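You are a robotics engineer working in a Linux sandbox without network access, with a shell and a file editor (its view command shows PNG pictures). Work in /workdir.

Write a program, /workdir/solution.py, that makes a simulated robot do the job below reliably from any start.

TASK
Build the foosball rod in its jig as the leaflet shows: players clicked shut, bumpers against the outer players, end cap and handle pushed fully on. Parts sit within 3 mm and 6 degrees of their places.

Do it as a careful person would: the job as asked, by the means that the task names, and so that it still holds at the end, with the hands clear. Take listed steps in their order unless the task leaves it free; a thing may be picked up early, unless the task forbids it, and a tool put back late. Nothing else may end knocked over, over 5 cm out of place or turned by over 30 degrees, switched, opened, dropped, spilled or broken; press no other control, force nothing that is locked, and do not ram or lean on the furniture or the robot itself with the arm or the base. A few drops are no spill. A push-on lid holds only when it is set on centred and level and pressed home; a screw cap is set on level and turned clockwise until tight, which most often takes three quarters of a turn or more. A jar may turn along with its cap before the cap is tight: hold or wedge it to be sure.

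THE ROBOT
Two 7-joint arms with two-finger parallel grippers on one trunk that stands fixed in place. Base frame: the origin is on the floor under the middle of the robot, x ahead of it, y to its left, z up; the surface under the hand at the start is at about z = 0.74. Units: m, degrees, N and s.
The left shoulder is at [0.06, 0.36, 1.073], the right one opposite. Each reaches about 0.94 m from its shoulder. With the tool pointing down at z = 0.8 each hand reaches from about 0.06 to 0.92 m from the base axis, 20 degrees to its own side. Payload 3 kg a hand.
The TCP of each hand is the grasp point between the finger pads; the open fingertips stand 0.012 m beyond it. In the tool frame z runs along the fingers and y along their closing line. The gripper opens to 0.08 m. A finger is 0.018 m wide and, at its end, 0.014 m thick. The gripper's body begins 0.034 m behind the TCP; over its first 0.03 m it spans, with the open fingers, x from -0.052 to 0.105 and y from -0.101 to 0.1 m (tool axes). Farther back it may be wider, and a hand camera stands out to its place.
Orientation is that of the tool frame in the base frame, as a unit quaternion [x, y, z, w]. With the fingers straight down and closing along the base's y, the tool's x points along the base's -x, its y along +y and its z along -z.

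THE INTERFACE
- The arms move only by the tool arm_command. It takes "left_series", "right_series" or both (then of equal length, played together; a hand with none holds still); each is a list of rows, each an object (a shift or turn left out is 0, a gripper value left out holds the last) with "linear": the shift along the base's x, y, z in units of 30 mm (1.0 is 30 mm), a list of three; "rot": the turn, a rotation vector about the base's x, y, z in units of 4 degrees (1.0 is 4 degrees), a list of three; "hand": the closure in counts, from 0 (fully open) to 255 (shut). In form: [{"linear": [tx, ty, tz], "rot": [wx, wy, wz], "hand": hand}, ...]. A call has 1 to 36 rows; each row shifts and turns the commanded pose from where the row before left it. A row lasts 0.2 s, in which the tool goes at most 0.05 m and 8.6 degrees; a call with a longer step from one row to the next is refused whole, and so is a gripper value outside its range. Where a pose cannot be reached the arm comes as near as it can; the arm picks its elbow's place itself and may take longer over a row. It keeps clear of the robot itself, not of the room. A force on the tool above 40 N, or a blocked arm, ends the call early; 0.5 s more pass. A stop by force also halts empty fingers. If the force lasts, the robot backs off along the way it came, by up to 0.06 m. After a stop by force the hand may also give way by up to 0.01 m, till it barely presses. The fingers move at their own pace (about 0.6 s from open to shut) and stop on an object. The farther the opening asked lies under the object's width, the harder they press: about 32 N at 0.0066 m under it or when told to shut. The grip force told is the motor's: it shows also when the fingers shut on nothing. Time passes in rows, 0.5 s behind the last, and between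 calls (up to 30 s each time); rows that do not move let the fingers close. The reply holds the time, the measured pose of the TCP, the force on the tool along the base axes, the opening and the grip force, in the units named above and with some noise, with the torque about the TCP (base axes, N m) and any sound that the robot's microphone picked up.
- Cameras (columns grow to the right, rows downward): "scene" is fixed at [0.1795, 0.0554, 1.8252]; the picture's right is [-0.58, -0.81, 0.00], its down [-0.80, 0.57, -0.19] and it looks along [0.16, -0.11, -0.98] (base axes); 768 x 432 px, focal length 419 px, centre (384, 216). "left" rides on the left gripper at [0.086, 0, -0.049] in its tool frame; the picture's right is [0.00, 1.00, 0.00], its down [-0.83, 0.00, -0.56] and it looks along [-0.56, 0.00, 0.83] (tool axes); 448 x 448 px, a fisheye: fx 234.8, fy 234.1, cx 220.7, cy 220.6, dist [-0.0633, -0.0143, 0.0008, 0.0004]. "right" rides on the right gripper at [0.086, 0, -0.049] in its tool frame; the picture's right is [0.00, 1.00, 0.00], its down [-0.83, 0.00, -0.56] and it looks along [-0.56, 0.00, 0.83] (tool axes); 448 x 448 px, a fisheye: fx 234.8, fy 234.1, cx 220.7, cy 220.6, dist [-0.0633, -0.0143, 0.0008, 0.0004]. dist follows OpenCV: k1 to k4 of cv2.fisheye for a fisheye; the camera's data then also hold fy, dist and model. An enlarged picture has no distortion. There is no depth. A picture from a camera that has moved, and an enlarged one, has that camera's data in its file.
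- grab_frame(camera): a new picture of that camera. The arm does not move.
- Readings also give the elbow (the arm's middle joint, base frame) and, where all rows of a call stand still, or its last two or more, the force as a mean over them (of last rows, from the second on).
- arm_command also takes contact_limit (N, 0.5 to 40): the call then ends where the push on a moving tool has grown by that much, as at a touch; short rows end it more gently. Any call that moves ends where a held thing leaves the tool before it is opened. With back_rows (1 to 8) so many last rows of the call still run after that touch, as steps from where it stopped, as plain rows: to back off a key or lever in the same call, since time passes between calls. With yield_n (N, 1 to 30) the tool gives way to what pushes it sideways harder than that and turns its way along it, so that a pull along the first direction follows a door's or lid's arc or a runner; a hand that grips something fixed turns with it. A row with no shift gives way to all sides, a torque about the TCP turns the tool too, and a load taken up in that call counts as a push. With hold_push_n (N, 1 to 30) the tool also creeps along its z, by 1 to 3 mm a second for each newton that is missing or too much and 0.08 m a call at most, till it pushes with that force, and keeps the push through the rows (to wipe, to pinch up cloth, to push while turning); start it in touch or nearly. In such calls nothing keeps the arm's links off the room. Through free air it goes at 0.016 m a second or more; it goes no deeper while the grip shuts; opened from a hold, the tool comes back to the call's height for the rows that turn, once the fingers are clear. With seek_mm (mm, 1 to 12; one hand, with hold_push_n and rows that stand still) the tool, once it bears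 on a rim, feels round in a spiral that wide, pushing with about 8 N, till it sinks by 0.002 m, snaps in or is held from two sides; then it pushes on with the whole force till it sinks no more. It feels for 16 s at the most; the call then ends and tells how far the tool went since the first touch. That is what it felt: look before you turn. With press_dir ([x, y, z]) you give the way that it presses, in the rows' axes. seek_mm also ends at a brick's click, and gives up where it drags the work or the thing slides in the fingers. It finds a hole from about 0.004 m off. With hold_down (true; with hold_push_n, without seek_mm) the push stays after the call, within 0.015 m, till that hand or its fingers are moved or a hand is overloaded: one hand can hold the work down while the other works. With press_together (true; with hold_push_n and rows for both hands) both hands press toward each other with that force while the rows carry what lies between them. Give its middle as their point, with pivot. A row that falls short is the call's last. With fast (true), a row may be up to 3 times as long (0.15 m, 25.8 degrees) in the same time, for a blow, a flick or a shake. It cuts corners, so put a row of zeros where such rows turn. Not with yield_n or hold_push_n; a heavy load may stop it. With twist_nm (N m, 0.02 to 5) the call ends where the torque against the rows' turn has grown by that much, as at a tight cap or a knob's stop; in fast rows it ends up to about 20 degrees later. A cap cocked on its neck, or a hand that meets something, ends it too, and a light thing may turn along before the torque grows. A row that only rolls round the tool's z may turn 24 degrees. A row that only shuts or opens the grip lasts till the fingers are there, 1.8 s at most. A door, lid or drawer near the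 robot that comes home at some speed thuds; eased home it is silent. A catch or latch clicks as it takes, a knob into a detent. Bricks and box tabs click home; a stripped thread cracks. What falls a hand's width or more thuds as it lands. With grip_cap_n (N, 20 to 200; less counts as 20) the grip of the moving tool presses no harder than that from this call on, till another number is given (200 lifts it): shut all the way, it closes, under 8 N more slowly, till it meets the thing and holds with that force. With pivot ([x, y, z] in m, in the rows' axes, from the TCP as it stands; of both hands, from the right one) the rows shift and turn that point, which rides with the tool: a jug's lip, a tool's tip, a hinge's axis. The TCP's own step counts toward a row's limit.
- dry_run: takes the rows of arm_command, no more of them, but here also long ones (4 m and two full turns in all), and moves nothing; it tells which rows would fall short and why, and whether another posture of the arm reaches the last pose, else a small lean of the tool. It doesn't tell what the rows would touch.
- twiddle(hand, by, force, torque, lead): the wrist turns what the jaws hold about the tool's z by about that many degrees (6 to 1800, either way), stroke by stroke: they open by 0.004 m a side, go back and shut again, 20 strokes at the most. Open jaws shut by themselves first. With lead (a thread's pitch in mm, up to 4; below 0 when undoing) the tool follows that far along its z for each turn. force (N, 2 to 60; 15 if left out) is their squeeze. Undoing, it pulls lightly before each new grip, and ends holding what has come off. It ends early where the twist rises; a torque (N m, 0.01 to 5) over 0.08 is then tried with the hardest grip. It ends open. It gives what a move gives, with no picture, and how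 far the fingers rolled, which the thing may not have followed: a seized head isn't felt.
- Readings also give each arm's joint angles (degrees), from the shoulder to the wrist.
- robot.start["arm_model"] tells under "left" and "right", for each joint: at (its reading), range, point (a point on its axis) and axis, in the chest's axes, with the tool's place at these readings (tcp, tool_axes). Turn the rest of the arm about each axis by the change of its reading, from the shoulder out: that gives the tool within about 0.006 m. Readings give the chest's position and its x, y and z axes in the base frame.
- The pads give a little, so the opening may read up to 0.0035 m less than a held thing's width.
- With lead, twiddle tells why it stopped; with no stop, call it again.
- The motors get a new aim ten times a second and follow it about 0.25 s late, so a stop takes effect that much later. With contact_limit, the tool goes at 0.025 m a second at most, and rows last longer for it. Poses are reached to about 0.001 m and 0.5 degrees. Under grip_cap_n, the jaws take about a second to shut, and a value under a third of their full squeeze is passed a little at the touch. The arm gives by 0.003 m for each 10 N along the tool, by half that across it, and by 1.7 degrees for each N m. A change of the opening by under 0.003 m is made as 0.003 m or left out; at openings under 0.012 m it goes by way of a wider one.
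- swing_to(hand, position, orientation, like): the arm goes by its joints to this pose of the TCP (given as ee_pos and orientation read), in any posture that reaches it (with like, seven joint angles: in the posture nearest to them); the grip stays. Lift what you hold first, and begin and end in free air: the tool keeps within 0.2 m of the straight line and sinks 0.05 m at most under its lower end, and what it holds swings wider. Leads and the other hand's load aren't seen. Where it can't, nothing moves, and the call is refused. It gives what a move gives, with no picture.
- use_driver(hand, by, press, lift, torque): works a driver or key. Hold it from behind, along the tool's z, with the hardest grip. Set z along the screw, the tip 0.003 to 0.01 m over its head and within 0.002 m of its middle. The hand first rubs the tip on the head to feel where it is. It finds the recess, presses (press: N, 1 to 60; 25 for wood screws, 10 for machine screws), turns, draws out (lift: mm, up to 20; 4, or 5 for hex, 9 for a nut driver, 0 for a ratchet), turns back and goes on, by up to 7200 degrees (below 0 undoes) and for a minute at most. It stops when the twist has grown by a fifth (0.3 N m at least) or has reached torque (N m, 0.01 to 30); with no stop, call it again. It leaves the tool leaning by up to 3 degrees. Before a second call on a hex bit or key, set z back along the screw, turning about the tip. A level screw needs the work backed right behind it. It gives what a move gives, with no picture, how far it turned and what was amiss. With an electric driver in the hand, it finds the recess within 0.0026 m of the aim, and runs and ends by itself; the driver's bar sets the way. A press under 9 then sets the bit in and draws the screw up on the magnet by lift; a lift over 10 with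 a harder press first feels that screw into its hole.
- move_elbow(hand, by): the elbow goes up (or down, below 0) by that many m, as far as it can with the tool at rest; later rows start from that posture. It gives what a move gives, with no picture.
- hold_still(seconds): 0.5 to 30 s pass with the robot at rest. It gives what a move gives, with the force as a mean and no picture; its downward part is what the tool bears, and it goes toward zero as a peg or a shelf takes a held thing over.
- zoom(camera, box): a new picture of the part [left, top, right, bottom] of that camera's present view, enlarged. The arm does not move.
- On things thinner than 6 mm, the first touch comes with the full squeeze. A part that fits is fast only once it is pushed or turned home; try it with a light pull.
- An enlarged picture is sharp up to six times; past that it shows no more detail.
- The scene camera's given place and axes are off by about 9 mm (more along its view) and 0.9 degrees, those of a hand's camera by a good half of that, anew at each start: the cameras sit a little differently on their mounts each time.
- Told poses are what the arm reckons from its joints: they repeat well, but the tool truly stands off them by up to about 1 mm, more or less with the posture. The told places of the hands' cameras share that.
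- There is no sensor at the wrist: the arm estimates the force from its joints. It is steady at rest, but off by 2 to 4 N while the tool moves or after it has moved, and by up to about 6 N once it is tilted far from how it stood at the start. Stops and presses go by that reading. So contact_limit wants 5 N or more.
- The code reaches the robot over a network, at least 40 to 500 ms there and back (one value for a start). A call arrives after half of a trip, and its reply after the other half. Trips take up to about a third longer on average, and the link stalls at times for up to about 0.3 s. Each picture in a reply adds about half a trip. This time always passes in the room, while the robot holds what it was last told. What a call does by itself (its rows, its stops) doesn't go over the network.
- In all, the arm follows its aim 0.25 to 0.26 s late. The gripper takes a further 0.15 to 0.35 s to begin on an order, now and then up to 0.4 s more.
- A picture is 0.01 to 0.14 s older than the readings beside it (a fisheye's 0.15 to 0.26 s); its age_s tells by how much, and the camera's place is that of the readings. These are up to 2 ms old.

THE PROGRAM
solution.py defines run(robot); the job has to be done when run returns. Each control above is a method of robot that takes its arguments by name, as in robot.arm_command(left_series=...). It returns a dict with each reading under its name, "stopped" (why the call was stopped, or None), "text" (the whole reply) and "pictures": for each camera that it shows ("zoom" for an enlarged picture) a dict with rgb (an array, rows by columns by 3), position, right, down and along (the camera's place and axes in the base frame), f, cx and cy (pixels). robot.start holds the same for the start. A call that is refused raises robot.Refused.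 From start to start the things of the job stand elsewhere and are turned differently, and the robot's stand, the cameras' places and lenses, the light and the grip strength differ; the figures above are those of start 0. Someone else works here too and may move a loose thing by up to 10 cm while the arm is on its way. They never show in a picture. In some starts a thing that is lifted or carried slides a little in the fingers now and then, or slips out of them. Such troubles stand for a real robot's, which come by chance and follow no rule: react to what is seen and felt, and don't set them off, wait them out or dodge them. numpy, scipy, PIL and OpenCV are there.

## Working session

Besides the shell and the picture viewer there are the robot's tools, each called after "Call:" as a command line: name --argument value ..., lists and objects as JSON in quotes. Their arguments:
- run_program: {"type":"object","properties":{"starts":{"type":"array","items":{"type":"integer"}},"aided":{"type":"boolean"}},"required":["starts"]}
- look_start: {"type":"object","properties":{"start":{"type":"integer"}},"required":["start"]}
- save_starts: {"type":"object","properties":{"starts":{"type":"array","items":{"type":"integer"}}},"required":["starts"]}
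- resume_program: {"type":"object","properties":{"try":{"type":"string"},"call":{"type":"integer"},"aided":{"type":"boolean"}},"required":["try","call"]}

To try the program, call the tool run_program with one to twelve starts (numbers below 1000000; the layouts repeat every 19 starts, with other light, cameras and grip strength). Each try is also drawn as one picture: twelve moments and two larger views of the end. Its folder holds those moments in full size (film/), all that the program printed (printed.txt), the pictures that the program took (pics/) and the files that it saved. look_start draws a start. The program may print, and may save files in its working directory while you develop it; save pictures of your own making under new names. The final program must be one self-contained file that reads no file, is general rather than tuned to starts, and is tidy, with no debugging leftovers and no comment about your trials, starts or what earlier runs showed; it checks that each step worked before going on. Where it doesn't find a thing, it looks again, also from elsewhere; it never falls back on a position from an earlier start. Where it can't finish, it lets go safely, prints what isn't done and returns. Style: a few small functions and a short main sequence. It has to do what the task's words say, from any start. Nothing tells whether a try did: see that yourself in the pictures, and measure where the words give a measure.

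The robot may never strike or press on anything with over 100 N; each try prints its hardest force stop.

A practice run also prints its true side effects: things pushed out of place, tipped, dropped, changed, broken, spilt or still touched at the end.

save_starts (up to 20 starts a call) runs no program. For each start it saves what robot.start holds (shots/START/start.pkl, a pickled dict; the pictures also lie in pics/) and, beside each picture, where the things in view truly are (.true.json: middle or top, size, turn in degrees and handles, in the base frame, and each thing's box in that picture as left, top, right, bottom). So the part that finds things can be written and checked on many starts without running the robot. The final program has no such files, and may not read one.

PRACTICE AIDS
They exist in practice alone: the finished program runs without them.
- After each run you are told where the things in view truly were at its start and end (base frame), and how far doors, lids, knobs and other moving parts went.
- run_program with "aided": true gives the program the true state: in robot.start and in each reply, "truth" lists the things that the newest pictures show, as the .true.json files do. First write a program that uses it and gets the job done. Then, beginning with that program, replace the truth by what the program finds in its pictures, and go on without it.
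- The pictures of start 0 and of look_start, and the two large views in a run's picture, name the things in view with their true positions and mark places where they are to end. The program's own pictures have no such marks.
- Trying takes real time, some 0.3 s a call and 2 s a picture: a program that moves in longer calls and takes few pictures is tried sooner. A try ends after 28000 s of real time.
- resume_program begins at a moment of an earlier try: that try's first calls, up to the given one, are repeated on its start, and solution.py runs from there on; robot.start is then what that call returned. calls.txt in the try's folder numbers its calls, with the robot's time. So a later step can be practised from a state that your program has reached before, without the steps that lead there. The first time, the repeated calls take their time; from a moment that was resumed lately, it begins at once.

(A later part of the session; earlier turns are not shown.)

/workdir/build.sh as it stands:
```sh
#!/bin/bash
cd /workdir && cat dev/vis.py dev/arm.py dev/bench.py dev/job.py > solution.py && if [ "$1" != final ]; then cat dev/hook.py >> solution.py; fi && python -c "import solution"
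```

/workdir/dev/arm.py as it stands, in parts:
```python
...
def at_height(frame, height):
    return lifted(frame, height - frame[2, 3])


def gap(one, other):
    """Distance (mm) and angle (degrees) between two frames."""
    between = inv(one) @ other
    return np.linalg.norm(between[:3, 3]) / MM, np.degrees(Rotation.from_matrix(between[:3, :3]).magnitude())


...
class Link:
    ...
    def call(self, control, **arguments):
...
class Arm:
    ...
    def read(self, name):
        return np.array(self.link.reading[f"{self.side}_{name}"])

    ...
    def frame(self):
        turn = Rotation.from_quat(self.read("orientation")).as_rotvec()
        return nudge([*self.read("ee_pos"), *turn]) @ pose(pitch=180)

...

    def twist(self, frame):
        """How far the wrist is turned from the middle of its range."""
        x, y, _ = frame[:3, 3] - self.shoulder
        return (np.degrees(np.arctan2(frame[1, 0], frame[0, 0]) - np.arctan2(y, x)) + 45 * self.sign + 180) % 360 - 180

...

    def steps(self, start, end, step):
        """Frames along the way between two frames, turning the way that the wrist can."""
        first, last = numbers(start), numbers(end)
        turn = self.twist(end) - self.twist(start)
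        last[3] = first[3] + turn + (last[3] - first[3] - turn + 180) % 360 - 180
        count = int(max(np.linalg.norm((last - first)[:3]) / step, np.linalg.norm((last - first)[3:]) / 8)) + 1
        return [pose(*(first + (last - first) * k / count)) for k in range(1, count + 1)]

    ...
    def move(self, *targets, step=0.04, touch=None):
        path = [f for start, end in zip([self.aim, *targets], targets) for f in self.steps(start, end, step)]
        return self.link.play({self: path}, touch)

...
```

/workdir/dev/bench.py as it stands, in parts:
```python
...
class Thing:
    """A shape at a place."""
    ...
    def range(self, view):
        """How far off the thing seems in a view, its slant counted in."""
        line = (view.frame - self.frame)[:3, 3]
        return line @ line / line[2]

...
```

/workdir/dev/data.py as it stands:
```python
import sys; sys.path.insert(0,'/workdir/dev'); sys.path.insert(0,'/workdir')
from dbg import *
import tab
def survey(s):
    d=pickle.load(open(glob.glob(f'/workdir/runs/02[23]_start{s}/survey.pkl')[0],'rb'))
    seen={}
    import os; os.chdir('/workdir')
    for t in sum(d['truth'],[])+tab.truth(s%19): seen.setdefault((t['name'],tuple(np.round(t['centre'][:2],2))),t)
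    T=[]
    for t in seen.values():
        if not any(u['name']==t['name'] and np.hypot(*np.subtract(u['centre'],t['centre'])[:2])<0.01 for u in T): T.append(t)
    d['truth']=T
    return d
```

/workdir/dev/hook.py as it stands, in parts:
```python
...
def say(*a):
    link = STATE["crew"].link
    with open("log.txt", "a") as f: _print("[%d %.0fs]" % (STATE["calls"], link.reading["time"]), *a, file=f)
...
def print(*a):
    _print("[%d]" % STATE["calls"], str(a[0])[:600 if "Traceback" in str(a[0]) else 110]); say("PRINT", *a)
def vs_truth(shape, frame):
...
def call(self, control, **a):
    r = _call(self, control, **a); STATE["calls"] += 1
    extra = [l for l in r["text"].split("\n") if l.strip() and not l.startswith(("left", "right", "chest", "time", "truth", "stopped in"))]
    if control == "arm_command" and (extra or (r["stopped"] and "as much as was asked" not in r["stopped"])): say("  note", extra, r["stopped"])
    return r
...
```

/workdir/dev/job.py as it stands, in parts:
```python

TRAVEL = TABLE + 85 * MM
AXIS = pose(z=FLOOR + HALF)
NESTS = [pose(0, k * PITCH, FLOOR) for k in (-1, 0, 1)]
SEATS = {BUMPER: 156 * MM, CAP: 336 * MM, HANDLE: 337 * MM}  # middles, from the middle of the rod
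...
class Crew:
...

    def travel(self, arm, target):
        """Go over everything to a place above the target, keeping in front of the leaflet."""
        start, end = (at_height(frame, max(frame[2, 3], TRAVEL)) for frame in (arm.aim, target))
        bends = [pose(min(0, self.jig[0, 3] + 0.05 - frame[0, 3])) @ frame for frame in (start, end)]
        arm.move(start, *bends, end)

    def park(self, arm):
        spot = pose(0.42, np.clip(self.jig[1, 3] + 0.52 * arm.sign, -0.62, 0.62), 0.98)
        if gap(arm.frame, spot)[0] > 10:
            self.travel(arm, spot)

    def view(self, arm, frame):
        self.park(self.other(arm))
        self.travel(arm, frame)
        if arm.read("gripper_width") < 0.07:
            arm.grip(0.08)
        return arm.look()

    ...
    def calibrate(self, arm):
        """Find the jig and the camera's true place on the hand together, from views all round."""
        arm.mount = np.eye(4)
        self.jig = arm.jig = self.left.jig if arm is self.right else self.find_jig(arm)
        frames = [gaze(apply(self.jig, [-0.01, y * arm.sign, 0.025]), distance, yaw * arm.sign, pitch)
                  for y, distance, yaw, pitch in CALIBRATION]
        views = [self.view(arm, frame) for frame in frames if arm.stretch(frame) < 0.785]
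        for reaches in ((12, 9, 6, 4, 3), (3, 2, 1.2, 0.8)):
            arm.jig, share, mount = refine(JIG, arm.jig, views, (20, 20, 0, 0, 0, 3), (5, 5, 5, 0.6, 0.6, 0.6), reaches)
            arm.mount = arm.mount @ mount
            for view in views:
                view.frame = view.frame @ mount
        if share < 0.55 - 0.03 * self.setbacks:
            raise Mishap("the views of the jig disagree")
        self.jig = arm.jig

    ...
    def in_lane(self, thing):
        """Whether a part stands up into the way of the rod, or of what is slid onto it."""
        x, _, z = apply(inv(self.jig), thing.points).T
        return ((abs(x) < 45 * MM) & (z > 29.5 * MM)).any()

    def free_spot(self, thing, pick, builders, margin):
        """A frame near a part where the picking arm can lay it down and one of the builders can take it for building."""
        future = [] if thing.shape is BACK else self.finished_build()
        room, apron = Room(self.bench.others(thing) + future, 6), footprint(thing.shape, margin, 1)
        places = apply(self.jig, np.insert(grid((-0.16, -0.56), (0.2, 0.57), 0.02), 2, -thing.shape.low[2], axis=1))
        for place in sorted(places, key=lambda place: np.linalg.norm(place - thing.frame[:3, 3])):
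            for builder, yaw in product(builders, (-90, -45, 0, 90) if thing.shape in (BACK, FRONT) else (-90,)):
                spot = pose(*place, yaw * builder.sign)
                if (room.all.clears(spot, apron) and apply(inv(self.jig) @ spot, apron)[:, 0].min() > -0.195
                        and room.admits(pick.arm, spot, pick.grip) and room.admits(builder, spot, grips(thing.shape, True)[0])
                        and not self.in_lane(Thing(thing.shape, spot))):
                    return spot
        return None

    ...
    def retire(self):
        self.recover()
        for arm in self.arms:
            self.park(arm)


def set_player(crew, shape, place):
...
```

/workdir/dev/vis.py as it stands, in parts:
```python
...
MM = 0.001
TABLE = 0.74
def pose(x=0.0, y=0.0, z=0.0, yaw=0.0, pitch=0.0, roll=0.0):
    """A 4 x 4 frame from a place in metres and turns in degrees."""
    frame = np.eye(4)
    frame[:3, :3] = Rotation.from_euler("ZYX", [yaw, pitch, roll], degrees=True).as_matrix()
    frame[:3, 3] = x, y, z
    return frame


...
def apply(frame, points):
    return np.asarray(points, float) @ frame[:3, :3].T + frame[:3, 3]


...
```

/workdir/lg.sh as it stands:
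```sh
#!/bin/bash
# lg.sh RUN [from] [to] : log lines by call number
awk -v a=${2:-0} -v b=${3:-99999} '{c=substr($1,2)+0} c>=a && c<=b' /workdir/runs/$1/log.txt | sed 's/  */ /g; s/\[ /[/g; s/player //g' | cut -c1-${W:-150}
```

View /workdir/pics/m.png

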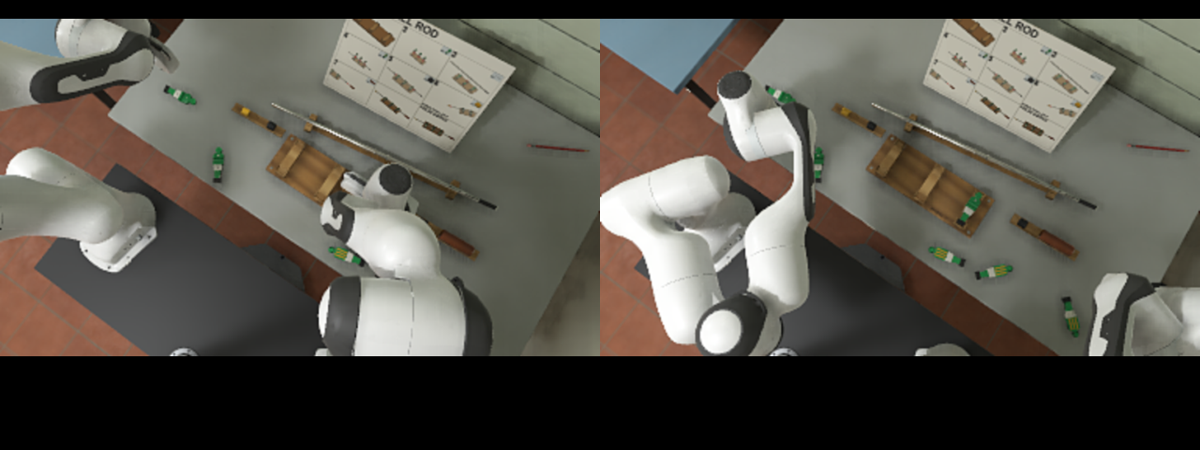

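```bash
cd /workdir && python - <<'E'
import re
p='dev/arm.py'; s=open(p).read()
old=s[s.index('    def twist(self, frame):'):s.index('    def steps(self')]
new='''    def bearing(self, frame):
        """The direction of a frame from the shoulder, counted outwards."""
        x, y, _ = frame[:3, 3] - self.shoulder
        return np.degrees(np.arctan2(y, x)) * self.sign

    def twist(self, frame):
        """How far the wrist is turned from the middle of its range."""
        return (np.degrees(np.arctan2(frame[1, 0], frame[0, 0])) + (20 - self.bearing(frame)) * self.sign + 180) % 360 - 180

    def stretch(self, frame):
        """How far out from the shoulder the wrist is."""
        return np.linalg.norm((apply(frame, [0, 0, 0.207]) - self.shoulder)[:2])

    def reaches(self, frame):
        own_side = min(self.sign * (frame - self.jig)[1, 3], self.sign * frame[1, 3]) > -0.35 and self.bearing(frame) > -72
        return own_side and 0.26 < self.stretch(frame) < 0.78 and abs(self.twist(frame)) < 140

    def elbow_is_out(self):
        return self.read("joint angles")[4] > 35

    def swing_elbow_out(self):
        """Take the posture in which the arm can fold up farthest."""
        self.link.call("swing_to", hand=self.side, position=self.read("ee_pos").tolist(),
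                       orientation=self.read("orientation").tolist(), like=[85, 65, -108, 150, 60, 78, -60])
        self.aim = self.frame

'''
s=s.replace(old,new); open(p,'w').write(s)
p='dev/job.py'; s=open(p).read()
old=s[s.index('    def travel(self'):s.index('    def view(self')]
new='''    def travel(self, arm, target):
        """Go over everything to a place above the target, along a lane between the shoulders and the leaflet."""
        if arm.stretch(target) < CRAMPED and not arm.elbow_is_out():
            self.park(arm)
        start, end = (at_height(frame, max(frame[2, 3], TRAVEL)) for frame in (arm.aim, target))
        bends = [pose(np.clip(frame[0, 3], 0.39, self.jig[0, 3] + 0.05) - frame[0, 3]) @ frame for frame in (start, end)]
        arm.move(start, *bends * (gap(start, end)[0] > 60), end)

    def park(self, arm):
        spot = pose(0.42, np.clip(self.jig[1, 3] + 0.6 * arm.sign, -0.62, 0.62), 0.98)
        if gap(arm.frame, spot)[0] > 10:
            self.travel(arm, spot)
        if not arm.elbow_is_out():
            arm.swing_elbow_out()

'''
s=s.replace(old,new)
s=s.replace("TRAVEL = TABLE + 85 * MM\n","TRAVEL = TABLE + 85 * MM\nCRAMPED = 0.32  # a wrist this near to its shoulder needs the elbow out\n")
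s=s.replace("arm.stretch(frame) < 0.785]","arm.stretch(frame) < 0.76]")
s=s.replace("""        arm.mount = np.eye(4)
""","""        self.park(arm)
        arm.mount = np.eye(4)
""")
s=s.replace("""                        and not self.in_lane(Thing(thing.shape, spot))):""","""                        and builder.stretch(spot) > CRAMPED and not self.in_lane(Thing(thing.shape, spot))):""")
open(p,'w').write(s)
p='dev/hook.py'; s=open(p).read()
s=s.replace('''    if control == "arm_command" and''','''    if control == "swing_to": say("swing", a["hand"], np.round(r[a["hand"] + "_joint angles"]))
    if control == "arm_command" and''')
open(p,'w').write(s)
E
./build.sh; cd dev; timeout 500 python plan.py 2>&1 | cut -c1-420
```

```text
0 bacR(2) bacL(2) bacL(-57f) ->[ 60 460 -90] bacL(2) | hanR(0) ->[ 120 -400   90] capL(0) ->[-60 360 -90] bumL(-2) ->[-60 260 -90] bumR(-2) ->[ 180 -340   90] rod280/0 rod-280/0 froR(18) froR(18) froR(18) bumL(-2) bumR(-2) capL(0) hanR(0) 1s
1 bacL(2) bacR(2) bacL(2) | hanR(0) ->[ 100 -400   90] bumL(-2) ->[-60 300 -90] bumR(-2) ->[ 100 -300   90] froR(18) ->[-140 -100   90] rod280/0 rod-280/0 froR(18) froR(18) froR(18) bumL(-2) bumR(-2) capL(0) hanR(0) 1s
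2 bacR(2) bacR(2) bacL(2f) | hanR(0) ->[ 100 -340   90] capL(0) ->[120 360 -90] bumR(-2) ->[  80 -240   90] rod280/0 rod-280/0 froR(18f) froR(18) froR(18) bumL(-2) bumR(-2) capL(0) hanR(0) 1s
3 bacR(2) bacL(2) bacL(2) | hanR(0) ->[ 120 -360   90] capL(0) ->[100 340 -90] bumL(-2) ->[-60 260 -90] bumR(-2) ->[ -60 -340   90] rod280/0 rod-280/0 froR(18) froR(18) froR(18) bumL(-2) bumR(-2) capL(0) hanR(0) 1s
4 bacR(2) bacL(2) bacL(2) | hanR(0) ->[ 120 -360   90] capL(0) ->[-20 380 -90] bumL(-2) ->[-60 260 -90] bumR(-2) ->[ 180 -340   90] froR(18) ->[ -40 -400    0] rod280/0 rod-280/0 froL(18) froR(18) froR(18f) bumL(-2) bumR(-2) capL(0) hanR(0) 1s
5 bacR(2) bacL(2) bacL(-57) ->[-140  120  -90] bacL(2) | hanR(0) ->[  60 -400   90] capL(0) ->[-20 380 -90] bumL(-2) ->[-60 260 -90] bumR(-2) ->[-120 -200   90] froR(18) ->[-140  -60  -90] rod280/0 rod-300/0 froR(18) froR(18) froR(18) bumL(-2) bumR(-2) capL(0) hanR(0) 1s
6 bacL(2) bacR(2) bacL(2) | hanR(0) ->[ 120 -400   90] capL(0) ->[  0 400 -90] bumL(0) ->[-60 260 -90] bumR(-2) ->[ -60 -360   90] froR(32n) ->[-120   40   90] rod320/0 rod-280/0 froR(18) froR(18) froR(18f) ->[-120 -480   90] froR(18) bumL(-2) bumR(-2) capL(0) hanR(0) 1s
7 bacR(2) bacL(2) bacL(2) | hanR(0) ->[ 120 -380   90] froR(18) ->[-120 -200  -90] froR(18) ->[ -60 -340  -90] rod280/0 rod-280/10 froR(18) froR(18) froR(18) bumL(-2) bumR(-2) capL(0) hanR(0) 1s
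8 bacR(2) bacL(2) bacL(2f) | hanR(0) ->[ 120 -440   90] capL(0) ->[ 20 380 -90] bumR(-2) ->[  40 -440   90] rod280/0 rod-280/0 froL(18) froR(18) froR(18) bumL(-2) bumR(-2) capL(0) hanR(0) 1s
9 bacR(2) bacR(2) bacL(2f) | capL(0) ->[-60 340 -90] bumL(-2) ->[-80 260 -90] froR(18) ->[-120  -40  -90] rod280/0 rod-280/0 froR(18) froR(18) froR(18) bumL(-2) bumR(-2) capL(0) hanR(0) 1s
10 bacR(2) bacL(2 slide25) bacL(2) | hanR(0) ->[ 100 -320   90] bumL(-2) ->[ 60 260 -90] bumR(-2) ->[ 100 -220   90] froR(18) ->[-120 -160  -90] froR(2f) ->[ -80 -300   90] rod280/0 rod-280/0 froR(18) froR(18) froR(18) bumL(-2) bumR(-2) capL(0) hanR(0) 1s
11 bacR(2) bacR(2) bacL(-57 slide45) ->[180 360 -90] bacL(2) | hanR(0) ->[ 100 -340   90] bumL(-2) ->[ 60 320 -90] bumR(-2) ->[ -60 -360   90] rod280/0 rod-280/0 froR(18n) froR(18) froR(18) bumL(-2) bumR(-2) capL(0) hanR(0) 1s
12 bacL(2) bacR(2) bacL(2) | hanR(0) ->[  80 -460   90] capL(0) ->[100 360 -90] bumL(-2) ->[-60 240 -90] bumR(-2) ->[ -60 -300   90] froR(2) ->[-140 -180  -90] rod280/0 rod-280/0 froR(18) froR(18) froR(18) bumL(-2) bumR(-2) capL(0) hanR(0) 1s
13 bacR(2) bacL(2) bacL(2) | hanR(0) ->[-100 -460   90] bumL(-2) ->[ 80 300 -90] froR(-40) ->[-120  220   90] rod280/0 rod-280/0 froL(18) froR(18n) froR(18) bumL(-2) bumR(-2) capL(0) hanR(0) 1s
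14 bacR(2) bacL(2) bacL(-57f slide85) ->[100 360 -90] bacL(2) | hanR(0) ->[ 120 -420   90] capL(0) ->[-80 360 -90] bumL(-2) ->[-100  300  -90] bumR(-2) ->[ -60 -220   90] rod280/0 rod-280/0 froR(18f) froR(18) froR(18) bumL(-2) bumR(-2) capL(0) hanR(0) 1s
15 bacR(2) bacL(2) bacL(32 slide35) ->[180 420 -90] bacL(2) | hanR(0) ->[ -60 -360   90] bumL(-2) ->[-80 300 -90] bumR(-2) ->[ -60 -240   90] froR(18) ->[-140  -60  -90] rod280/0 rod-280/0 froR(18) froR(18f) froR(18) bumL(-2) bumR(-2) capL(0) hanR(0) 1s
16 bacR(2) bacL(2) bacL(-57 slide25) ->[100 300  90] bacL(2) | hanR(0) ->[ 100 -460   90] capL(0) ->[-100  320  -90] bumL(-2) ->[-80 220 -90] bumR(-2) ->[ -40 -400   90] rod280/0 rod-280/0 froR(18) froR(18) froR(18) bumL(-2) bumR(-2) capL(0) hanR(0) 1s
17 bacR(2) bacR(2) bacL(2f) | hanR(0) ->[ 120 -460   90] bumR(-2) ->[ -60 -300   90] rod280/0 rod-280/0 froR(18) froR(18) froR(18) bumL(-2) bumR(-2) capL(0) hanR(0) 1s
18 bacR(2) bacL(2 slide95) bacL(2) | hanR(0) ->[  80 -360   90] capL(0) ->[-60 360 -90] bumL(-2) ->[-100  280  -90] bumR(-2) ->[ -80 -280   90] froR(-57) ->[ 80 280  90] rod280/0 rod-280/0 froL(18) froR(18) froR(18) bumL(-2) bumR(-2) capL(0) hanR(0) 1s
```

Call:
run_program --starts '[0,2,3,5,6,7,8,9]' --aided true

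```text
start 0: the program ran to its end; ended at 0 s after 0 calls; force stops 0; side effects: none; picture: runs/031_start0/film.png
truly, at the start (base frame, m): player back middle [0.372, 0.227, 0.748], turned -76.0 degrees; player back middle [0.554, 0.283, 0.748], turned 89.0 degrees; player back middle [0.402, 0.117, 0.748], turned 98.0 degrees; steel rod middle [0.625, -0.127, 0.768], turned 3.0 degrees; rubber bumper middle [0.523, 0.117, 0.757], turned 95.0 degrees; rubber bumper middle [0.526, -0.379, 0.757], turned 9.0 degrees; end cap middle [0.516, 0.203, 0.756], turned -85.0 degrees; striped player front middle [0.438, -0.432, 0.745], turned -66.0 degrees; striped player front middle [0.384, -0.354, 0.745], turned -79.0 degrees; striped player front middle [0.447, -0.56, 0.745], turned -161.0 degrees; rod handle middle [0.543, -0.48, 0.76], turned 100.0 degrees; short parts rest middle [0.52, 0.161, 0.744], turned -85.0 degrees; rod rest middle [0.625, -0.127, 0.754], turned -87.0 degrees; long parts rest middle [0.538, -0.448, 0.744], turned -81.0 degrees; lid middle [0.97, 0.39, 0.893], turned -80.0 degrees; leaflet middle [0.803, -0.09, 0.873], turned -97.0 degrees
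truly, at the end (base frame, m): player back middle [0.372, 0.227, 0.748], turned -76.0 degrees; player back middle [0.554, 0.283, 0.748], turned 89.0 degrees; player back middle [0.402, 0.117, 0.748], turned 98.0 degrees; steel rod middle [0.625, -0.127, 0.768], turned 3.0 degrees; rubber bumper middle [0.523, 0.117, 0.757], turned 95.0 degrees; rubber bumper middle [0.526, -0.379, 0.757], turned 9.0 degrees; end cap middle [0.516, 0.203, 0.756], turned -85.0 degrees; striped player front middle [0.438, -0.432, 0.745], turned -66.0 degrees; striped player front middle [0.384, -0.354, 0.745], turned -79.0 degrees; striped player front middle [0.447, -0.56, 0.745], turned -161.0 degrees; rod handle middle [0.543, -0.48, 0.76], turned 100.0 degrees; short parts rest middle [0.52, 0.161, 0.744], turned -85.0 degrees; rod rest middle [0.625, -0.127, 0.754], turned -87.0 degrees; long parts rest middle [0.538, -0.448, 0.744], turned -81.0 degrees; lid middle [0.97, 0.39, 0.893], turned -80.0 degrees; leaflet middle [0.803, -0.09, 0.873], turned -97.0 degrees
[0] Traceback (most recent call last):
  File "solution.py", line 1341, in run
    try: _run(robot); tally()
         ~~~~^^^^^^^
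  File "solution.py", line 1244, in run
    while steps and crew.attempt(*steps[0]):
                    ~~~~~~~~~~~~^^^^^^^^^^^
  File "solution.py", line 1310, in attempt
    return _attempt(self, what, step, *a)
  File "solution.py", line 986, in attempt
    step(self, *arguments)
    ~~~~^^^^^^^^^^^^^^^^^^
  File "solution.py", line 806, in calibrate
    self.park(arm)
    ~~~~~~~~~^^^^^
  File "solution.py", line 784, in park
    self.travel(arm, spot)
    ~~~~~~~~

start 2: the program ran to its end; ended at 0 s after 0 calls; force stops 0; side effects: none; picture: runs/031_start2/film.png
truly, at the start (base frame, m): player back middle [0.334, -0.019, 0.748], turned 43.0 degrees; player back middle [0.352, 0.1, 0.748], turned -82.0 degrees; player back middle [0.366, 0.19, 0.748], turned 30.0 degrees; steel rod middle [0.624, -0.26, 0.768], turned 3.0 degrees; rubber bumper middle [0.518, 0.07, 0.757], turned 95.0 degrees; rubber bumper middle [0.467, -0.442, 0.757], turned 10.0 degrees; end cap middle [0.511, 0.157, 0.756], turned -85.0 degrees; striped player front middle [0.339, -0.433, 0.745], turned 121.0 degrees; striped player front middle [0.364, -0.519, 0.745], turned -92.0 degrees; striped player front middle [0.458, -0.688, 0.745], turned -5.0 degrees; rod handle middle [0.486, -0.543, 0.76], turned 101.0 degrees; short parts rest middle [0.515, 0.115, 0.744], turned -85.0 degrees; long parts rest middle [0.48, -0.511, 0.744], turned -80.0 degrees; rod rest middle [0.625, -0.26, 0.754], turned -87.0 degrees; leaflet middle [0.8, -0.22, 0.873], turned -90.0 degrees
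truly, at the end (base frame, m): player back middle [0.334, -0.019, 0.748], turned 43.0 degrees; player back middle [0.352, 0.1, 0.748], turned -82.0 degrees; player back middle [0.366, 0.19, 0.748], turned 30.0 degrees; steel rod middle [0.624, -0.26, 0.768], turned 3.0 degrees; rubber bumper middle [0.518, 0.07, 0.757], turned 95.0 degrees; rubber bumper middle [0.467, -0.442, 0.757], turned 10.0 degrees; end cap middle [0.511, 0.157, 0.756], turned -85.0 degrees; striped player front middle [0.339, -0.433, 0.745], turned 121.0 degrees; striped player front middle [0.364, -0.519, 0.745], turned -92.0 degrees; striped player front middle [0.458, -0.688, 0.745], turned -5.0 degrees; rod handle middle [0.486, -0.543, 0.76], turned 101.0 degrees; short parts rest middle [0.515, 0.115, 0.744], turned -85.0 degrees; long parts rest middle [0.48, -0.511, 0.744], turned -80.0 degrees; rod rest middle [0.625, -0.26, 0.754], turned -87.0 degrees; leaflet middle [0.8, -0.22, 0.873], turned -90.0 degrees
[0] Traceback (most recent call last):
  File "solution.py", line 1341, in run
    try: _run(robot); tally()
         ~~~~^^^^^^^
  File "solution.py", line 1244, in run
    while steps and crew.attempt(*steps[0]):
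                    ~~~~~~~~~~~~^^^^^^^^^^^
  File "solution.py", line 1310, in attempt
    return _attempt(self, what, step, *a)
  File "solution.py", line 986, in attempt
    step(self, *arguments)
    ~~~~^^^^^^^^^^^^^^^^^^
  File "solution.py", line 806, in calibrate
    self.park(arm)
    ~~~~~~~~~^^^^^
  File "solution.py", line 784, in park
    self.travel(arm, spot)
    ~~~~~~~~

start 3: the program ran to its end; ended at 0 s after 0 calls; force stops 0; side effects: none; picture: runs/031_start3/film.png
truly, at the start (base frame, m): player back middle [0.331, -0.052, 0.748], turned -60.0 degrees; player back middle [0.32, 0.244, 0.748], turned -57.0 degrees; player back middle [0.428, 0.463, 0.748], turned -173.0 degrees; steel rod middle [0.596, -0.125, 0.768], turned 8.0 degrees; rubber bumper middle [0.497, 0.182, 0.757], turned 94.0 degrees; rubber bumper middle [0.498, -0.32, 0.757], turned 2.0 degrees; end cap middle [0.492, 0.269, 0.756], turned -86.0 degrees; striped player front middle [0.309, -0.197, 0.745], turned 11.0 degrees; striped player front middle [0.358, -0.554, 0.745], turned 135.0 degrees; striped player front middle [0.345, -0.326, 0.745], turned -134.0 degrees; rod handle middle [0.503, -0.422, 0.76], turned 93.0 degrees; short parts rest middle [0.494, 0.227, 0.744], turned -86.0 degrees; rod rest middle [0.597, -0.124, 0.754], turned -82.0 degrees; long parts rest middle [0.502, -0.39, 0.744], turned -88.0 degrees; leaflet middle [0.801, -0.069, 0.873], turned -87.0 degrees
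truly, at the end (base frame, m): player back middle [0.331, -0.052, 0.748], turned -60.0 degrees; player back middle [0.32, 0.244, 0.748], turned -57.0 degrees; player back middle [0.428, 0.463, 0.748], turned -173.0 degrees; steel rod middle [0.596, -0.125, 0.768], turned 8.0 degrees; rubber bumper middle [0.497, 0.182, 0.757], turned 94.0 degrees; rubber bumper middle [0.498, -0.32, 0.757], turned 2.0 degrees; end cap middle [0.492, 0.269, 0.756], turned -86.0 degrees; striped player front middle [0.309, -0.197, 0.745], turned 11.0 degrees; striped player front middle [0.358, -0.554, 0.745], turned 135.0 degrees; striped player front middle [0.345, -0.326, 0.745], turned -134.0 degrees; rod handle middle [0.503, -0.422, 0.76], turned 93.0 degrees; short parts rest middle [0.494, 0.227, 0.744], turned -86.0 degrees; rod rest middle [0.597, -0.124, 0.754], turned -82.0 degrees; long parts rest middle [0.502, -0.39, 0.744], turned -88.0 degrees; leaflet middle [0.801, -0.069, 0.873], turned -87.0 degrees
[0] Traceback (most recent call last):
  File "solution.py", line 1341, in run
    try: _run(robot); tally()
         ~~~~^^^^^^^
  File "solution.py", line 1244, in run
    while steps and crew.attempt(*steps[0]):
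                    ~~~~~~~~~~~~^^^^^^^^^^^
  File "solution.py", line 1310, in attempt
    return _attempt(self, what, step, *a)
  File "solution.py", line 986, in attempt
    step(self, *arguments)
    ~~~~^^^^^^^^^^^^^^^^^^
  File "solution.py", line 806, in calibrate
    self.park(arm)
    ~~~~~~~~~^^^^^
  File "solution.py", line 784, in park
    self.travel(arm, spot)
    ~~~~~~~~

start 5: the program ran to its end; ended at 0 s after 0 calls; force stops 0; side effects: none; picture: runs/031_start5/film.png
truly, at the start (base frame, m): player back middle [0.487, 0.002, 0.748], turned -19.0 degrees; player back middle [0.473, 0.224, 0.748], turned 2.0 degrees; player back middle [0.531, 0.384, 0.748], turned 14.0 degrees; steel rod middle [0.717, -0.071, 0.768], turned 0.0 degrees; rubber bumper middle [0.646, 0.153, 0.757], turned 90.0 degrees; rubber bumper middle [0.608, -0.334, 0.757], turned -17.0 degrees; end cap middle [0.645, 0.239, 0.756], turned -90.0 degrees; striped player front middle [0.463, -0.16, 0.745], turned -139.0 degrees; striped player front middle [0.475, -0.56, 0.745], turned 150.0 degrees; striped player front middle [0.492, -0.409, 0.745], turned -178.0 degrees; rod handle middle [0.58, -0.433, 0.76], turned 75.0 degrees; long parts rest middle [0.589, -0.401, 0.744], turned -107.0 degrees; short parts rest middle [0.645, 0.198, 0.744], turned -90.0 degrees; rod rest middle [0.718, -0.071, 0.754], turned -90.0 degrees; leaflet middle [0.915, -0.133, 0.873], turned -97.0 degrees
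truly, at the end (base frame, m): player back middle [0.487, 0.002, 0.748], turned -19.0 degrees; player back middle [0.473, 0.224, 0.748], turned 2.0 degrees; player back middle [0.531, 0.384, 0.748], turned 14.0 degrees; steel rod middle [0.717, -0.071, 0.768], turned 0.0 degrees; rubber bumper middle [0.646, 0.153, 0.757], turned 90.0 degrees; rubber bumper middle [0.608, -0.334, 0.757], turned -17.0 degrees; end cap middle [0.645, 0.239, 0.756], turned -90.0 degrees; striped player front middle [0.463, -0.16, 0.745], turned -139.0 degrees; striped player front middle [0.475, -0.56, 0.745], turned 150.0 degrees; striped player front middle [0.492, -0.409, 0.745], turned -178.0 degrees; rod handle middle [0.58, -0.433, 0.76], turned 75.0 degrees; long parts rest middle [0.589, -0.401, 0.744], turned -107.0 degrees; short parts rest middle [0.645, 0.198, 0.744], turned -90.0 degrees; rod rest middle [0.718, -0.071, 0.754], turned -90.0 degrees; leaflet middle [0.915, -0.133, 0.873], turned -97.0 degrees
[0] Traceback (most recent call last):
  File "solution.py", line 1341, in run
    try: _run(robot); tally()
         ~~~~^^^^^^^
  File "solution.py", line 1244, in run
    while steps and crew.attempt(*steps[0]):
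                    ~~~~~~~~~~~~^^^^^^^^^^^
  File "solution.py", line 1310, in attempt
    return _attempt(self, what, step, *a)
  File "solution.py", line 986, in attempt
    step(self, *arguments)
    ~~~~^^^^^^^^^^^^^^^^^^
  File "solution.py", line 806, in calibrate
    self.park(arm)
    ~~~~~~~~~^^^^^
  File "solution.py", line 784, in park
    self.travel(arm, spot)
    ~~~~~~~~

start 6: the program ran to its end; ended at 0 s after 0 calls; force stops 0; side effects: none; picture: runs/031_start6/film.png
truly, at the start (base frame, m): player back middle [0.264, -0.189, 0.748], turned 135.0 degrees; player back middle [0.369, 0.103, 0.748], turned -36.0 degrees; player back middle [0.366, 0.269, 0.748], turned 7.0 degrees; steel rod middle [0.527, -0.118, 0.768], turned 0.0 degrees; rubber bumper middle [0.462, 0.082, 0.757], turned 94.0 degrees; rubber bumper middle [0.425, -0.441, 0.757], turned 12.0 degrees; end cap middle [0.457, 0.169, 0.756], turned -86.0 degrees; striped player front middle [0.304, -0.623, 0.745], turned 97.0 degrees; striped player front middle [0.622, -0.411, 0.745], turned -164.0 degrees; striped player front middle [0.299, -0.352, 0.745], turned -103.0 degrees; rod handle middle [0.446, -0.541, 0.76], turned 103.0 degrees; long parts rest middle [0.44, -0.509, 0.744], turned -78.0 degrees; short parts rest middle [0.46, 0.127, 0.744], turned -86.0 degrees; leaflet middle [0.691, -0.049, 0.873], turned -87.0 degrees; rod rest middle [0.528, -0.118, 0.754], turned -90.0 degrees
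truly, at the end (base frame, m): player back middle [0.264, -0.189, 0.748], turned 135.0 degrees; player back middle [0.369, 0.103, 0.748], turned -36.0 degrees; player back middle [0.366, 0.269, 0.748], turned 7.0 degrees; steel rod middle [0.527, -0.118, 0.768], turned 0.0 degrees; rubber bumper middle [0.462, 0.082, 0.757], turned 94.0 degrees; rubber bumper middle [0.425, -0.441, 0.757], turned 12.0 degrees; end cap middle [0.457, 0.169, 0.756], turned -86.0 degrees; striped player front middle [0.304, -0.623, 0.745], turned 97.0 degrees; striped player front middle [0.622, -0.411, 0.745], turned -164.0 degrees; striped player front middle [0.299, -0.352, 0.745], turned -103.0 degrees; rod handle middle [0.446, -0.541, 0.76], turned 103.0 degrees; long parts rest middle [0.44, -0.509, 0.744], turned -78.0 degrees; short parts rest middle [0.46, 0.127, 0.744], turned -86.0 degrees; leaflet middle [0.691, -0.049, 0.873], turned -87.0 degrees; rod rest middle [0.528, -0.118, 0.754], turned -90.0 degrees
[0] Traceback (most recent call last):
  File "solution.py", line 1341, in run
    try: _run(robot); tally()
         ~~~~^^^^^^^
  File "solution.py", line 1244, in run
    while steps and crew.attempt(*steps[0]):
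                    ~~~~~~~~~~~~^^^^^^^^^^^
  File "solution.py", line 1310, in attempt
    return _attempt(self, what, step, *a)
  File "solution.py", line 986, in attempt
    step(self, *arguments)
    ~~~~^^^^^^^^^^^^^^^^^^
  File "solution.py", line 806, in calibrate
    self.park(arm)
    ~~~~~~~~~^^^^^
  File "solution.py", line 784, in park
    self.travel(arm, spot)
    ~~~~~~~~

start 7: the program ran to its end; ended at 0 s after 0 calls; force stops 0; side effects: none; picture: runs/031_start7/film.png
truly, at the start (base frame, m): player back middle [0.448, 0.293, 0.748], turned 35.0 degrees; player back middle [0.341, 0.303, 0.748], turned 146.0 degrees; player back middle [0.501, 0.482, 0.748], turned -8.0 degrees; steel rod middle [0.649, 0.053, 0.768], turned -3.0 degrees; rubber bumper middle [0.572, 0.292, 0.757], turned 88.0 degrees; rubber bumper middle [0.58, -0.226, 0.757], turned -7.0 degrees; end cap middle [0.574, 0.379, 0.756], turned -92.0 degrees; striped player front middle [0.4, -0.203, 0.745], turned 21.0 degrees; striped player front middle [0.425, -0.477, 0.745], turned -91.0 degrees; striped player front middle [0.462, -0.334, 0.745], turned -9.0 degrees; rod handle middle [0.57, -0.328, 0.76], turned 85.0 degrees; short parts rest middle [0.573, 0.337, 0.744], turned -92.0 degrees; rod rest middle [0.65, 0.053, 0.754], turned -93.0 degrees; long parts rest middle [0.574, -0.295, 0.744], turned -97.0 degrees; leaflet middle [0.806, -0.101, 0.873], turned -88.0 degrees
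truly, at the end (base frame, m): player back middle [0.448, 0.293, 0.748], turned 35.0 degrees; player back middle [0.341, 0.303, 0.748], turned 146.0 degrees; player back middle [0.501, 0.482, 0.748], turned -8.0 degrees; steel rod middle [0.649, 0.053, 0.768], turned -3.0 degrees; rubber bumper middle [0.572, 0.292, 0.757], turned 88.0 degrees; rubber bumper middle [0.58, -0.226, 0.757], turned -7.0 degrees; end cap middle [0.574, 0.379, 0.756], turned -92.0 degrees; striped player front middle [0.4, -0.203, 0.745], turned 21.0 degrees; striped player front middle [0.425, -0.477, 0.745], turned -91.0 degrees; striped player front middle [0.462, -0.334, 0.745], turned -9.0 degrees; rod handle middle [0.57, -0.328, 0.76], turned 85.0 degrees; short parts rest middle [0.573, 0.337, 0.744], turned -92.0 degrees; rod rest middle [0.65, 0.053, 0.754], turned -93.0 degrees; long parts rest middle [0.574, -0.295, 0.744], turned -97.0 degrees; leaflet middle [0.806, -0.101, 0.873], turned -88.0 degrees
[0] Traceback (most recent call last):
  File "solution.py", line 1341, in run
    try: _run(robot); tally()
         ~~~~^^^^^^^
  File "solution.py", line 1244, in run
    while steps and crew.attempt(*steps[0]):
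                    ~~~~~~~~~~~~^^^^^^^^^^^
  File "solution.py", line 1310, in attempt
    return _attempt(self, what, step, *a)
  File "solution.py", line 986, in attempt
    step(self, *arguments)
    ~~~~^^^^^^^^^^^^^^^^^^
  File "solution.py", line 806, in calibrate
    self.park(arm)
    ~~~~~~~~~^^^^^
  File "solution.py", line 784, in park
    self.travel(arm, spot)
    ~~~~~~~~

start 8: the program ran to its end; ended at 0 s after 0 calls; force stops 0; side effects: none; picture: runs/031_start8/film.png
truly, at the start (base frame, m): player back middle [0.266, -0.019, 0.748], turned -121.0 degrees; player back middle [0.391, 0.464, 0.748], turned 87.0 degrees; player back middle [0.272, 0.17, 0.748], turned 173.0 degrees; steel rod middle [0.521, 0.02, 0.768], turned -1.0 degrees; rubber bumper middle [0.347, 0.25, 0.757], turned 77.0 degrees; rubber bumper middle [0.453, -0.228, 0.757], turned 2.0 degrees; end cap middle [0.367, 0.334, 0.756], turned -103.0 degrees; striped player front middle [0.347, -0.239, 0.745], turned 110.0 degrees; striped player front middle [0.554, -0.301, 0.745], turned 177.0 degrees; striped player front middle [0.332, -0.363, 0.745], turned -115.0 degrees; rod handle middle [0.457, -0.331, 0.76], turned 93.0 degrees; leaflet middle [0.698, 0.032, 0.873], turned -94.0 degrees; short parts rest middle [0.357, 0.294, 0.744], turned -103.0 degrees; long parts rest middle [0.456, -0.298, 0.744], turned -88.0 degrees; rod rest middle [0.522, 0.02, 0.754], turned -91.0 degrees; pencil middle [0.85, -0.48, 0.744], turned -62.0 degrees
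truly, at the end (base frame, m): player back middle [0.266, -0.019, 0.748], turned -121.0 degrees; player back middle [0.391, 0.464, 0.748], turned 87.0 degrees; player back middle [0.272, 0.17, 0.748], turned 173.0 degrees; steel rod middle [0.521, 0.02, 0.768], turned -1.0 degrees; rubber bumper middle [0.347, 0.25, 0.757], turned 77.0 degrees; rubber bumper middle [0.453, -0.228, 0.757], turned 2.0 degrees; end cap middle [0.367, 0.334, 0.756], turned -103.0 degrees; striped player front middle [0.347, -0.239, 0.745], turned 110.0 degrees; striped player front middle [0.554, -0.301, 0.745], turned 177.0 degrees; striped player front middle [0.332, -0.363, 0.745], turned -115.0 degrees; rod handle middle [0.457, -0.331, 0.76], turned 93.0 degrees; leaflet middle [0.698, 0.032, 0.873], turned -94.0 degrees; short parts rest middle [0.357, 0.294, 0.744], turned -103.0 degrees; long parts rest middle [0.456, -0.298, 0.744], turned -88.0 degrees; rod rest middle [0.522, 0.02, 0.754], turned -91.0 degrees; pencil middle [0.85, -0.48, 0.744], turned -62.0 degrees
[0] Traceback (most recent call last):
  File "solution.py", line 1341, in run
    try: _run(robot); tally()
         ~~~~^^^^^^^
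  File "solution.py", line 1244, in run
    while steps and crew.attempt(*steps[0]):
                    ~~~~~~~~~~~~^^^^^^^^^^^
  File "solution.py", line 1310, in attempt
    return _attempt(self, what, step, *a)
  File "solution.py", line 986, in attempt
    step(self, *arguments)
    ~~~~^^^^^^^^^^^^^^^^^^
  File "solution.py", line 806, in calibrate
    self.park(arm)
    ~~~~~~~~~^^^^^
  File "solution.py", line 784, in park
    self.travel(arm, spot)
    ~~~~~~~~

start 9: the program ran to its end; ended at 0 s after 0 calls; force stops 0; side effects: none; picture: runs/031_start9/film.png
truly, at the start (base frame, m): player back middle [0.363, 0.112, 0.748], turned -150.0 degrees; player back middle [0.432, 0.319, 0.748], turned 62.0 degrees; player back middle [0.29, 0.11, 0.748], turned 2.0 degrees; steel rod middle [0.568, -0.051, 0.768], turned -1.0 degrees; rubber bumper middle [0.451, 0.107, 0.757], turned 83.0 degrees; rubber bumper middle [0.584, -0.452, 0.757], turned -27.0 degrees; end cap middle [0.463, 0.193, 0.756], turned -97.0 degrees; striped player front middle [0.348, -0.386, 0.745], turned 147.0 degrees; striped player front middle [0.324, -0.189, 0.745], turned 23.0 degrees; striped player front middle [0.448, -0.588, 0.745], turned 1.0 degrees; rod handle middle [0.538, -0.544, 0.76], turned 64.0 degrees; leaflet middle [0.793, -0.252, 0.873], turned -103.0 degrees; short parts rest middle [0.457, 0.152, 0.744], turned -97.0 degrees; rod rest middle [0.569, -0.051, 0.754], turned -91.0 degrees; long parts rest middle [0.553, -0.515, 0.744], turned -117.0 degrees; lid middle [0.92, 0.39, 0.893], turned -80.0 degrees
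truly, at the end (base frame, m): player back middle [0.363, 0.112, 0.748], turned -150.0 degrees; player back middle [0.432, 0.319, 0.748], turned 62.0 degrees; player back middle [0.29, 0.11, 0.748], turned 2.0 degrees; steel rod middle [0.568, -0.051, 0.768], turned -1.0 degrees; rubber bumper middle [0.451, 0.107, 0.757], turned 83.0 degrees; rubber bumper middle [0.584, -0.452, 0.757], turned -27.0 degrees; end cap middle [0.463, 0.193, 0.756], turned -97.0 degrees; striped player front middle [0.348, -0.386, 0.745], turned 147.0 degrees; striped player front middle [0.324, -0.189, 0.745], turned 23.0 degrees; striped player front middle [0.448, -0.588, 0.745], turned 1.0 degrees; rod handle middle [0.538, -0.544, 0.76], turned 64.0 degrees; leaflet middle [0.793, -0.252, 0.873], turned -103.0 degrees; short parts rest middle [0.457, 0.152, 0.744], turned -97.0 degrees; rod rest middle [0.569, -0.051, 0.754], turned -91.0 degrees; long parts rest middle [0.553, -0.515, 0.744], turned -117.0 degrees; lid middle [0.92, 0.39, 0.893], turned -80.0 degrees
[0] Traceback (most recent call last):
  File "solution.py", line 1341, in run
    try: _run(robot); tally()
         ~~~~^^^^^^^
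  File "solution.py", line 1244, in run
    while steps and crew.attempt(*steps[0]):
                    ~~~~~~~~~~~~^^^^^^^^^^^
  File "solution.py", line 1310, in attempt
    return _attempt(self, what, step, *a)
  File "solution.py", line 986, in attempt
    step(self, *arguments)
    ~~~~^^^^^^^^^^^^^^^^^^
  File "solution.py", line 806, in calibrate
    self.park(arm)
    ~~~~~~~~~^^^^^
  File "solution.py", line 784, in park
    self.travel(arm, spot)
    ~~~~~~~~
```

```bash
cd /workdir && python - <<'E'
p='dev/job.py'; s=open(p).read()
s=s.replace("arm.move(start, *bends * (gap(start, end)[0] > 60), end)","arm.move(start, *(bends if gap(start, end)[0] > 60 else ()), end)")
open(p,'w').write(s)
p='dev/hook.py'; s=open(p).read()
s=s.replace('''str(a[0])[:600 if "Traceback" in str(a[0]) else 110]''','''str(a[0])[-300:] if "Traceback" in str(a[0]) else str(a[0])[:110]''')
open(p,'w').write(s)
E
./build.sh
```

```text
(no output)
```

Call:
run_program --starts '[3]' --aided true

```text
start 3: the program ran to its end; ended at 839 s after 569 calls; force stops 0; side effects: none; picture: runs/032_start3/film.png
truly, at the start (base frame, m): player back middle [0.331, -0.052, 0.748], turned -60.0 degrees; player back middle [0.32, 0.244, 0.748], turned -57.0 degrees; player back middle [0.428, 0.463, 0.748], turned -173.0 degrees; steel rod middle [0.596, -0.125, 0.768], turned 8.0 degrees; rubber bumper middle [0.497, 0.182, 0.757], turned 94.0 degrees; rubber bumper middle [0.498, -0.32, 0.757], turned 2.0 degrees; end cap middle [0.492, 0.269, 0.756], turned -86.0 degrees; striped player front middle [0.309, -0.197, 0.745], turned 11.0 degrees; striped player front middle [0.358, -0.554, 0.745], turned 135.0 degrees; striped player front middle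 [0.345, -0.326, 0.745], turned -134.0 degrees; rod handle middle [0.503, -0.422, 0.76], turned 93.0 degrees; short parts rest middle [0.494, 0.227, 0.744], turned -86.0 degrees; rod rest middle [0.597, -0.124, 0.754], turned -82.0 degrees; long parts rest middle [0.502, -0.39, 0.744], turned -88.0 degrees; leaflet middle [0.801, -0.069, 0.873], turned -87.0 degrees
truly, at the end (base frame, m): player back middle [0.448, -0.179, 0.778], turned -90.0 degrees; player back middle [0.448, -0.05, 0.778], turned -90.0 degrees; player back middle [0.448, 0.079, 0.778], turned -90.0 degrees; steel rod middle [0.46, -0.05, 0.781], turned 0.0 degrees; rubber bumper middle [0.46, 0.106, 0.78], turned 0.0 degrees; rubber bumper middle [0.46, -0.206, 0.78], turned 0.0 degrees; end cap middle [0.459, 0.286, 0.78], turned 0.0 degrees; striped player front middle [0.448, 0.079, 0.787], turned -90.0 degrees; striped player front middle [0.448, -0.18, 0.787], turned -89.0 degrees; striped player front middle [0.448, -0.05, 0.787], turned -89.0 degrees; rod handle middle [0.46, -0.387, 0.781], turned -180.0 degrees; long parts rest middle [0.502, -0.39, 0.744], turned -88.0 degrees; short parts rest middle [0.494, 0.227, 0.744], turned -86.0 degrees
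[5] finding the jig: the arm fell short
[87] player back: the part has left the fingers
[109] player back: the part has left the fingers
[154] player back: the part has left the fingers
[568] The foosball rod is built.
```

```bash
cd /workdir && grep -n "swing\|RESULT\|note\|PRINT\|press_home" runs/032_start3/log.txt | cut -c1-330; ./lg.sh 032_start3 85 160 | grep "new\|take b\|lay_down" | grep -v fit;  W=170 ./lg.sh 032_start3 440 570 | grep "feel\|STEP\|press"
```

```text
2:[2 7s] swing left [  67.   51. -104.  142.   54.   68.  -74.]
3:[4 14s] swing right [  67.   50. -105.  142.   54.   67.  -73.]
4:[5 20s] PRINT finding the jig: the arm fell short
6:[13 32s] swing left [  67.   51. -105.  143.   54.   67.  -73.]
14:[49 89s] swing right [  62.   52. -103.  140.   56.   69.  -76.]
40:[87 143s]   note [] stopped in row 2 (left hand): the held thing left the tool; the commanded pose is now the measured one
41:[87 143s] PRINT player back: the part has left the fingers
47:[109 174s]   note [] stopped in row 7 (left hand): the held thing left the tool; the commanded pose is now the measured one
48:[109 174s] PRINT player back: the part has left the fingers
65:[154 237s]   note [] stopped in row 6 (left hand): the held thing left the tool; the commanded pose is now the measured one
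66:[154 237s] PRINT player back: the part has left the fingers
81:[189 283s] swing left [  76.   58. -107.  146.   58.   72.  -71.]
117:[309 469s] swing right [  62.   52. -103.  140.   56.   70.  -76.]
125:[334 502s]   note ['heard: snap'] None
136:[356 531s]   note ['heard: snap'] stopped in row 11 (right hand): the force on the tool changed by as much as was asked; the commanded pose now lies on the row's line, as far along as the tool got
147:[381 567s]   note ['heard: snap'] stopped in row 12 (right hand): the force on the tool changed by as much as was asked; the commanded pose now lies on the row's line, as far along as the tool got
172:[451 674s] press_home bumper
201:[530 779s] press_home end cap
206:[545 800s]   note ['heard: snap'] None
209:[547 803s] press_home bumper
217:[568 839s] PRINT The foosball rod is built.
218:[569 839s] RESULT 11 worst 1.1 clicks 4 [(-337, 'handle', 0, 41), (-156, 'bumper', 0, 40), (-130, 'front', -12, 47), (-129, 'back', -12, 38), (0, 'back', -12, 38), (0, 'front', -12, 47), (0, 'rod', 0, 41), (129, 'back', -12, 38), (129, 'front', -12, 47), (156, 'bumper', 0, 40), (336, 'cap', -1, 40)]
[96 154s] new back [-114. 319.5 0. 76.1 0. 0. ] err [-0.1 0. 0. ] yaw 0.3 tilt 0
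[96 154s] take back [-114. 319.5 0. 76.1 0. 0. ] left grip [2.5 0. ] open 46 slide [0. 0. 0.]
[118 184s] new back [-54.4 255.2 0. 59.3 0. 0. ] err [-0.6 -0.8 0. ] yaw -0.6 tilt 0
[118 184s] take back [-54.4 255.2 0. 59.3 0. 0. ] right grip [2.5 0. ] open 46 slide [0. 0. 0.]
[142 217s] take back [-29.2 499.8 0. -83. 0. 0. ] left grip [2.5 0. ] open 46 slide [0. 0. 0.]
[443 656s] feel 10 False r left [0.7 0. 0.5] F [0. 0. 0.7]
[445 667s] feel 10 True r left [-2. -0.6 1.2] F [1. -2. -0.3]
[451 674s] press_home bumper
[455 678s] feel 8 False l left [0.3 0.1 0.3] F [1.9 0.2 1.5]
[456 680s] feel 8 False l left [-0. -0.4 -0.3] F [0.8 -1.2 1.7]
[461 686s] feel 8 False r left [0.1 -0.8 0.3] F [0.7 -0.8 -0.1]
[462 687s] feel 8 False r left [0.1 0.2 0.6] F [0.6 -0.7 1. ]
[463 690s] feel 16 True l left [-3.8 0.4 0.6] F [0. 8.6 1.3] r left [-3.7 -0.2 0.8] F [2.1 -11.1 1.7]
[465 693s] STEP end cap and handle
[476 708s] feel 8 False l left [-0.3 0.3 0.9] F [0.4 -0.5 1.7]
[487 722s] feel 8 False r left [-0.7 -0.6 0.4] F [1. 0.8 1.3]
[492 728s] feel 10 False l left [0.2 -0.3 0. ] F [0.4 0.6 2.7]
[493 729s] feel 10 False l left [-0.5 -0.5 0. ] F [1.8 -0.2 3.7]
[508 749s] feel 8 False r left [-0.5 0.2 -0.2] F [0.9 0.5 1.1]
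[518 763s] feel 8 False l left [0.1 -0.2 0.4] F [-0.9 -1.1 2.2]
[523 770s] feel 10 False r left [0.2 -0.2 0.3] F [1.7 -0.6 0.8]
[524 772s] feel 10 False r left [-1.4 -0.2 -0.1] F [1.1 -5.7 -0.2]
[530 779s] press_home end cap
[535 786s] feel 8 False l left [-0.2 0. 0.1] F [-1.7 -0.7 2.4]
[536 787s] feel 8 False l left [0.6 0.2 -0.1] F [-1.2 -0.5 2.4]
[543 795s] feel 8 False r left [-0.2 -0.3 -0.1] F [-1.3 0.5 -0.3]
[544 797s] feel 8 False r left [-0. 0.2 -0.2] F [-0.5 0. -0.8]
[545 800s] feel 35 True l left [-11.5 0.1 0.3] F [-0.2 29.7 2.1] r left [-11.6 1. 1.4] F [-0.4 -30.5 -1.4]
[547 803s] STEP closing up the bumpers
[547 803s] press_home bumper
[551 809s] feel 8 False l left [-0.3 0.8 0.7] F [-0.5 -0.8 2.7]
[552 811s] feel 8 False l left [-0.4 0.4 0.7] F [0.1 0.4 3.4]
[556 817s] feel 8 False r left [-0. 0.3 -0.4] F [1.3 -1.5 0.9]
[557 819s] feel 8 False r left [-0.1 -0. -0.1] F [2.2 -0.4 0.7]
[558 822s] feel 16 True l left [-3.8 0.8 0.5] F [-1.5 8. 4.4] r left [-3.9 -0.1 0.2] F [0. -9.3 0.6]
[560 825s] STEP clearing the hands
```

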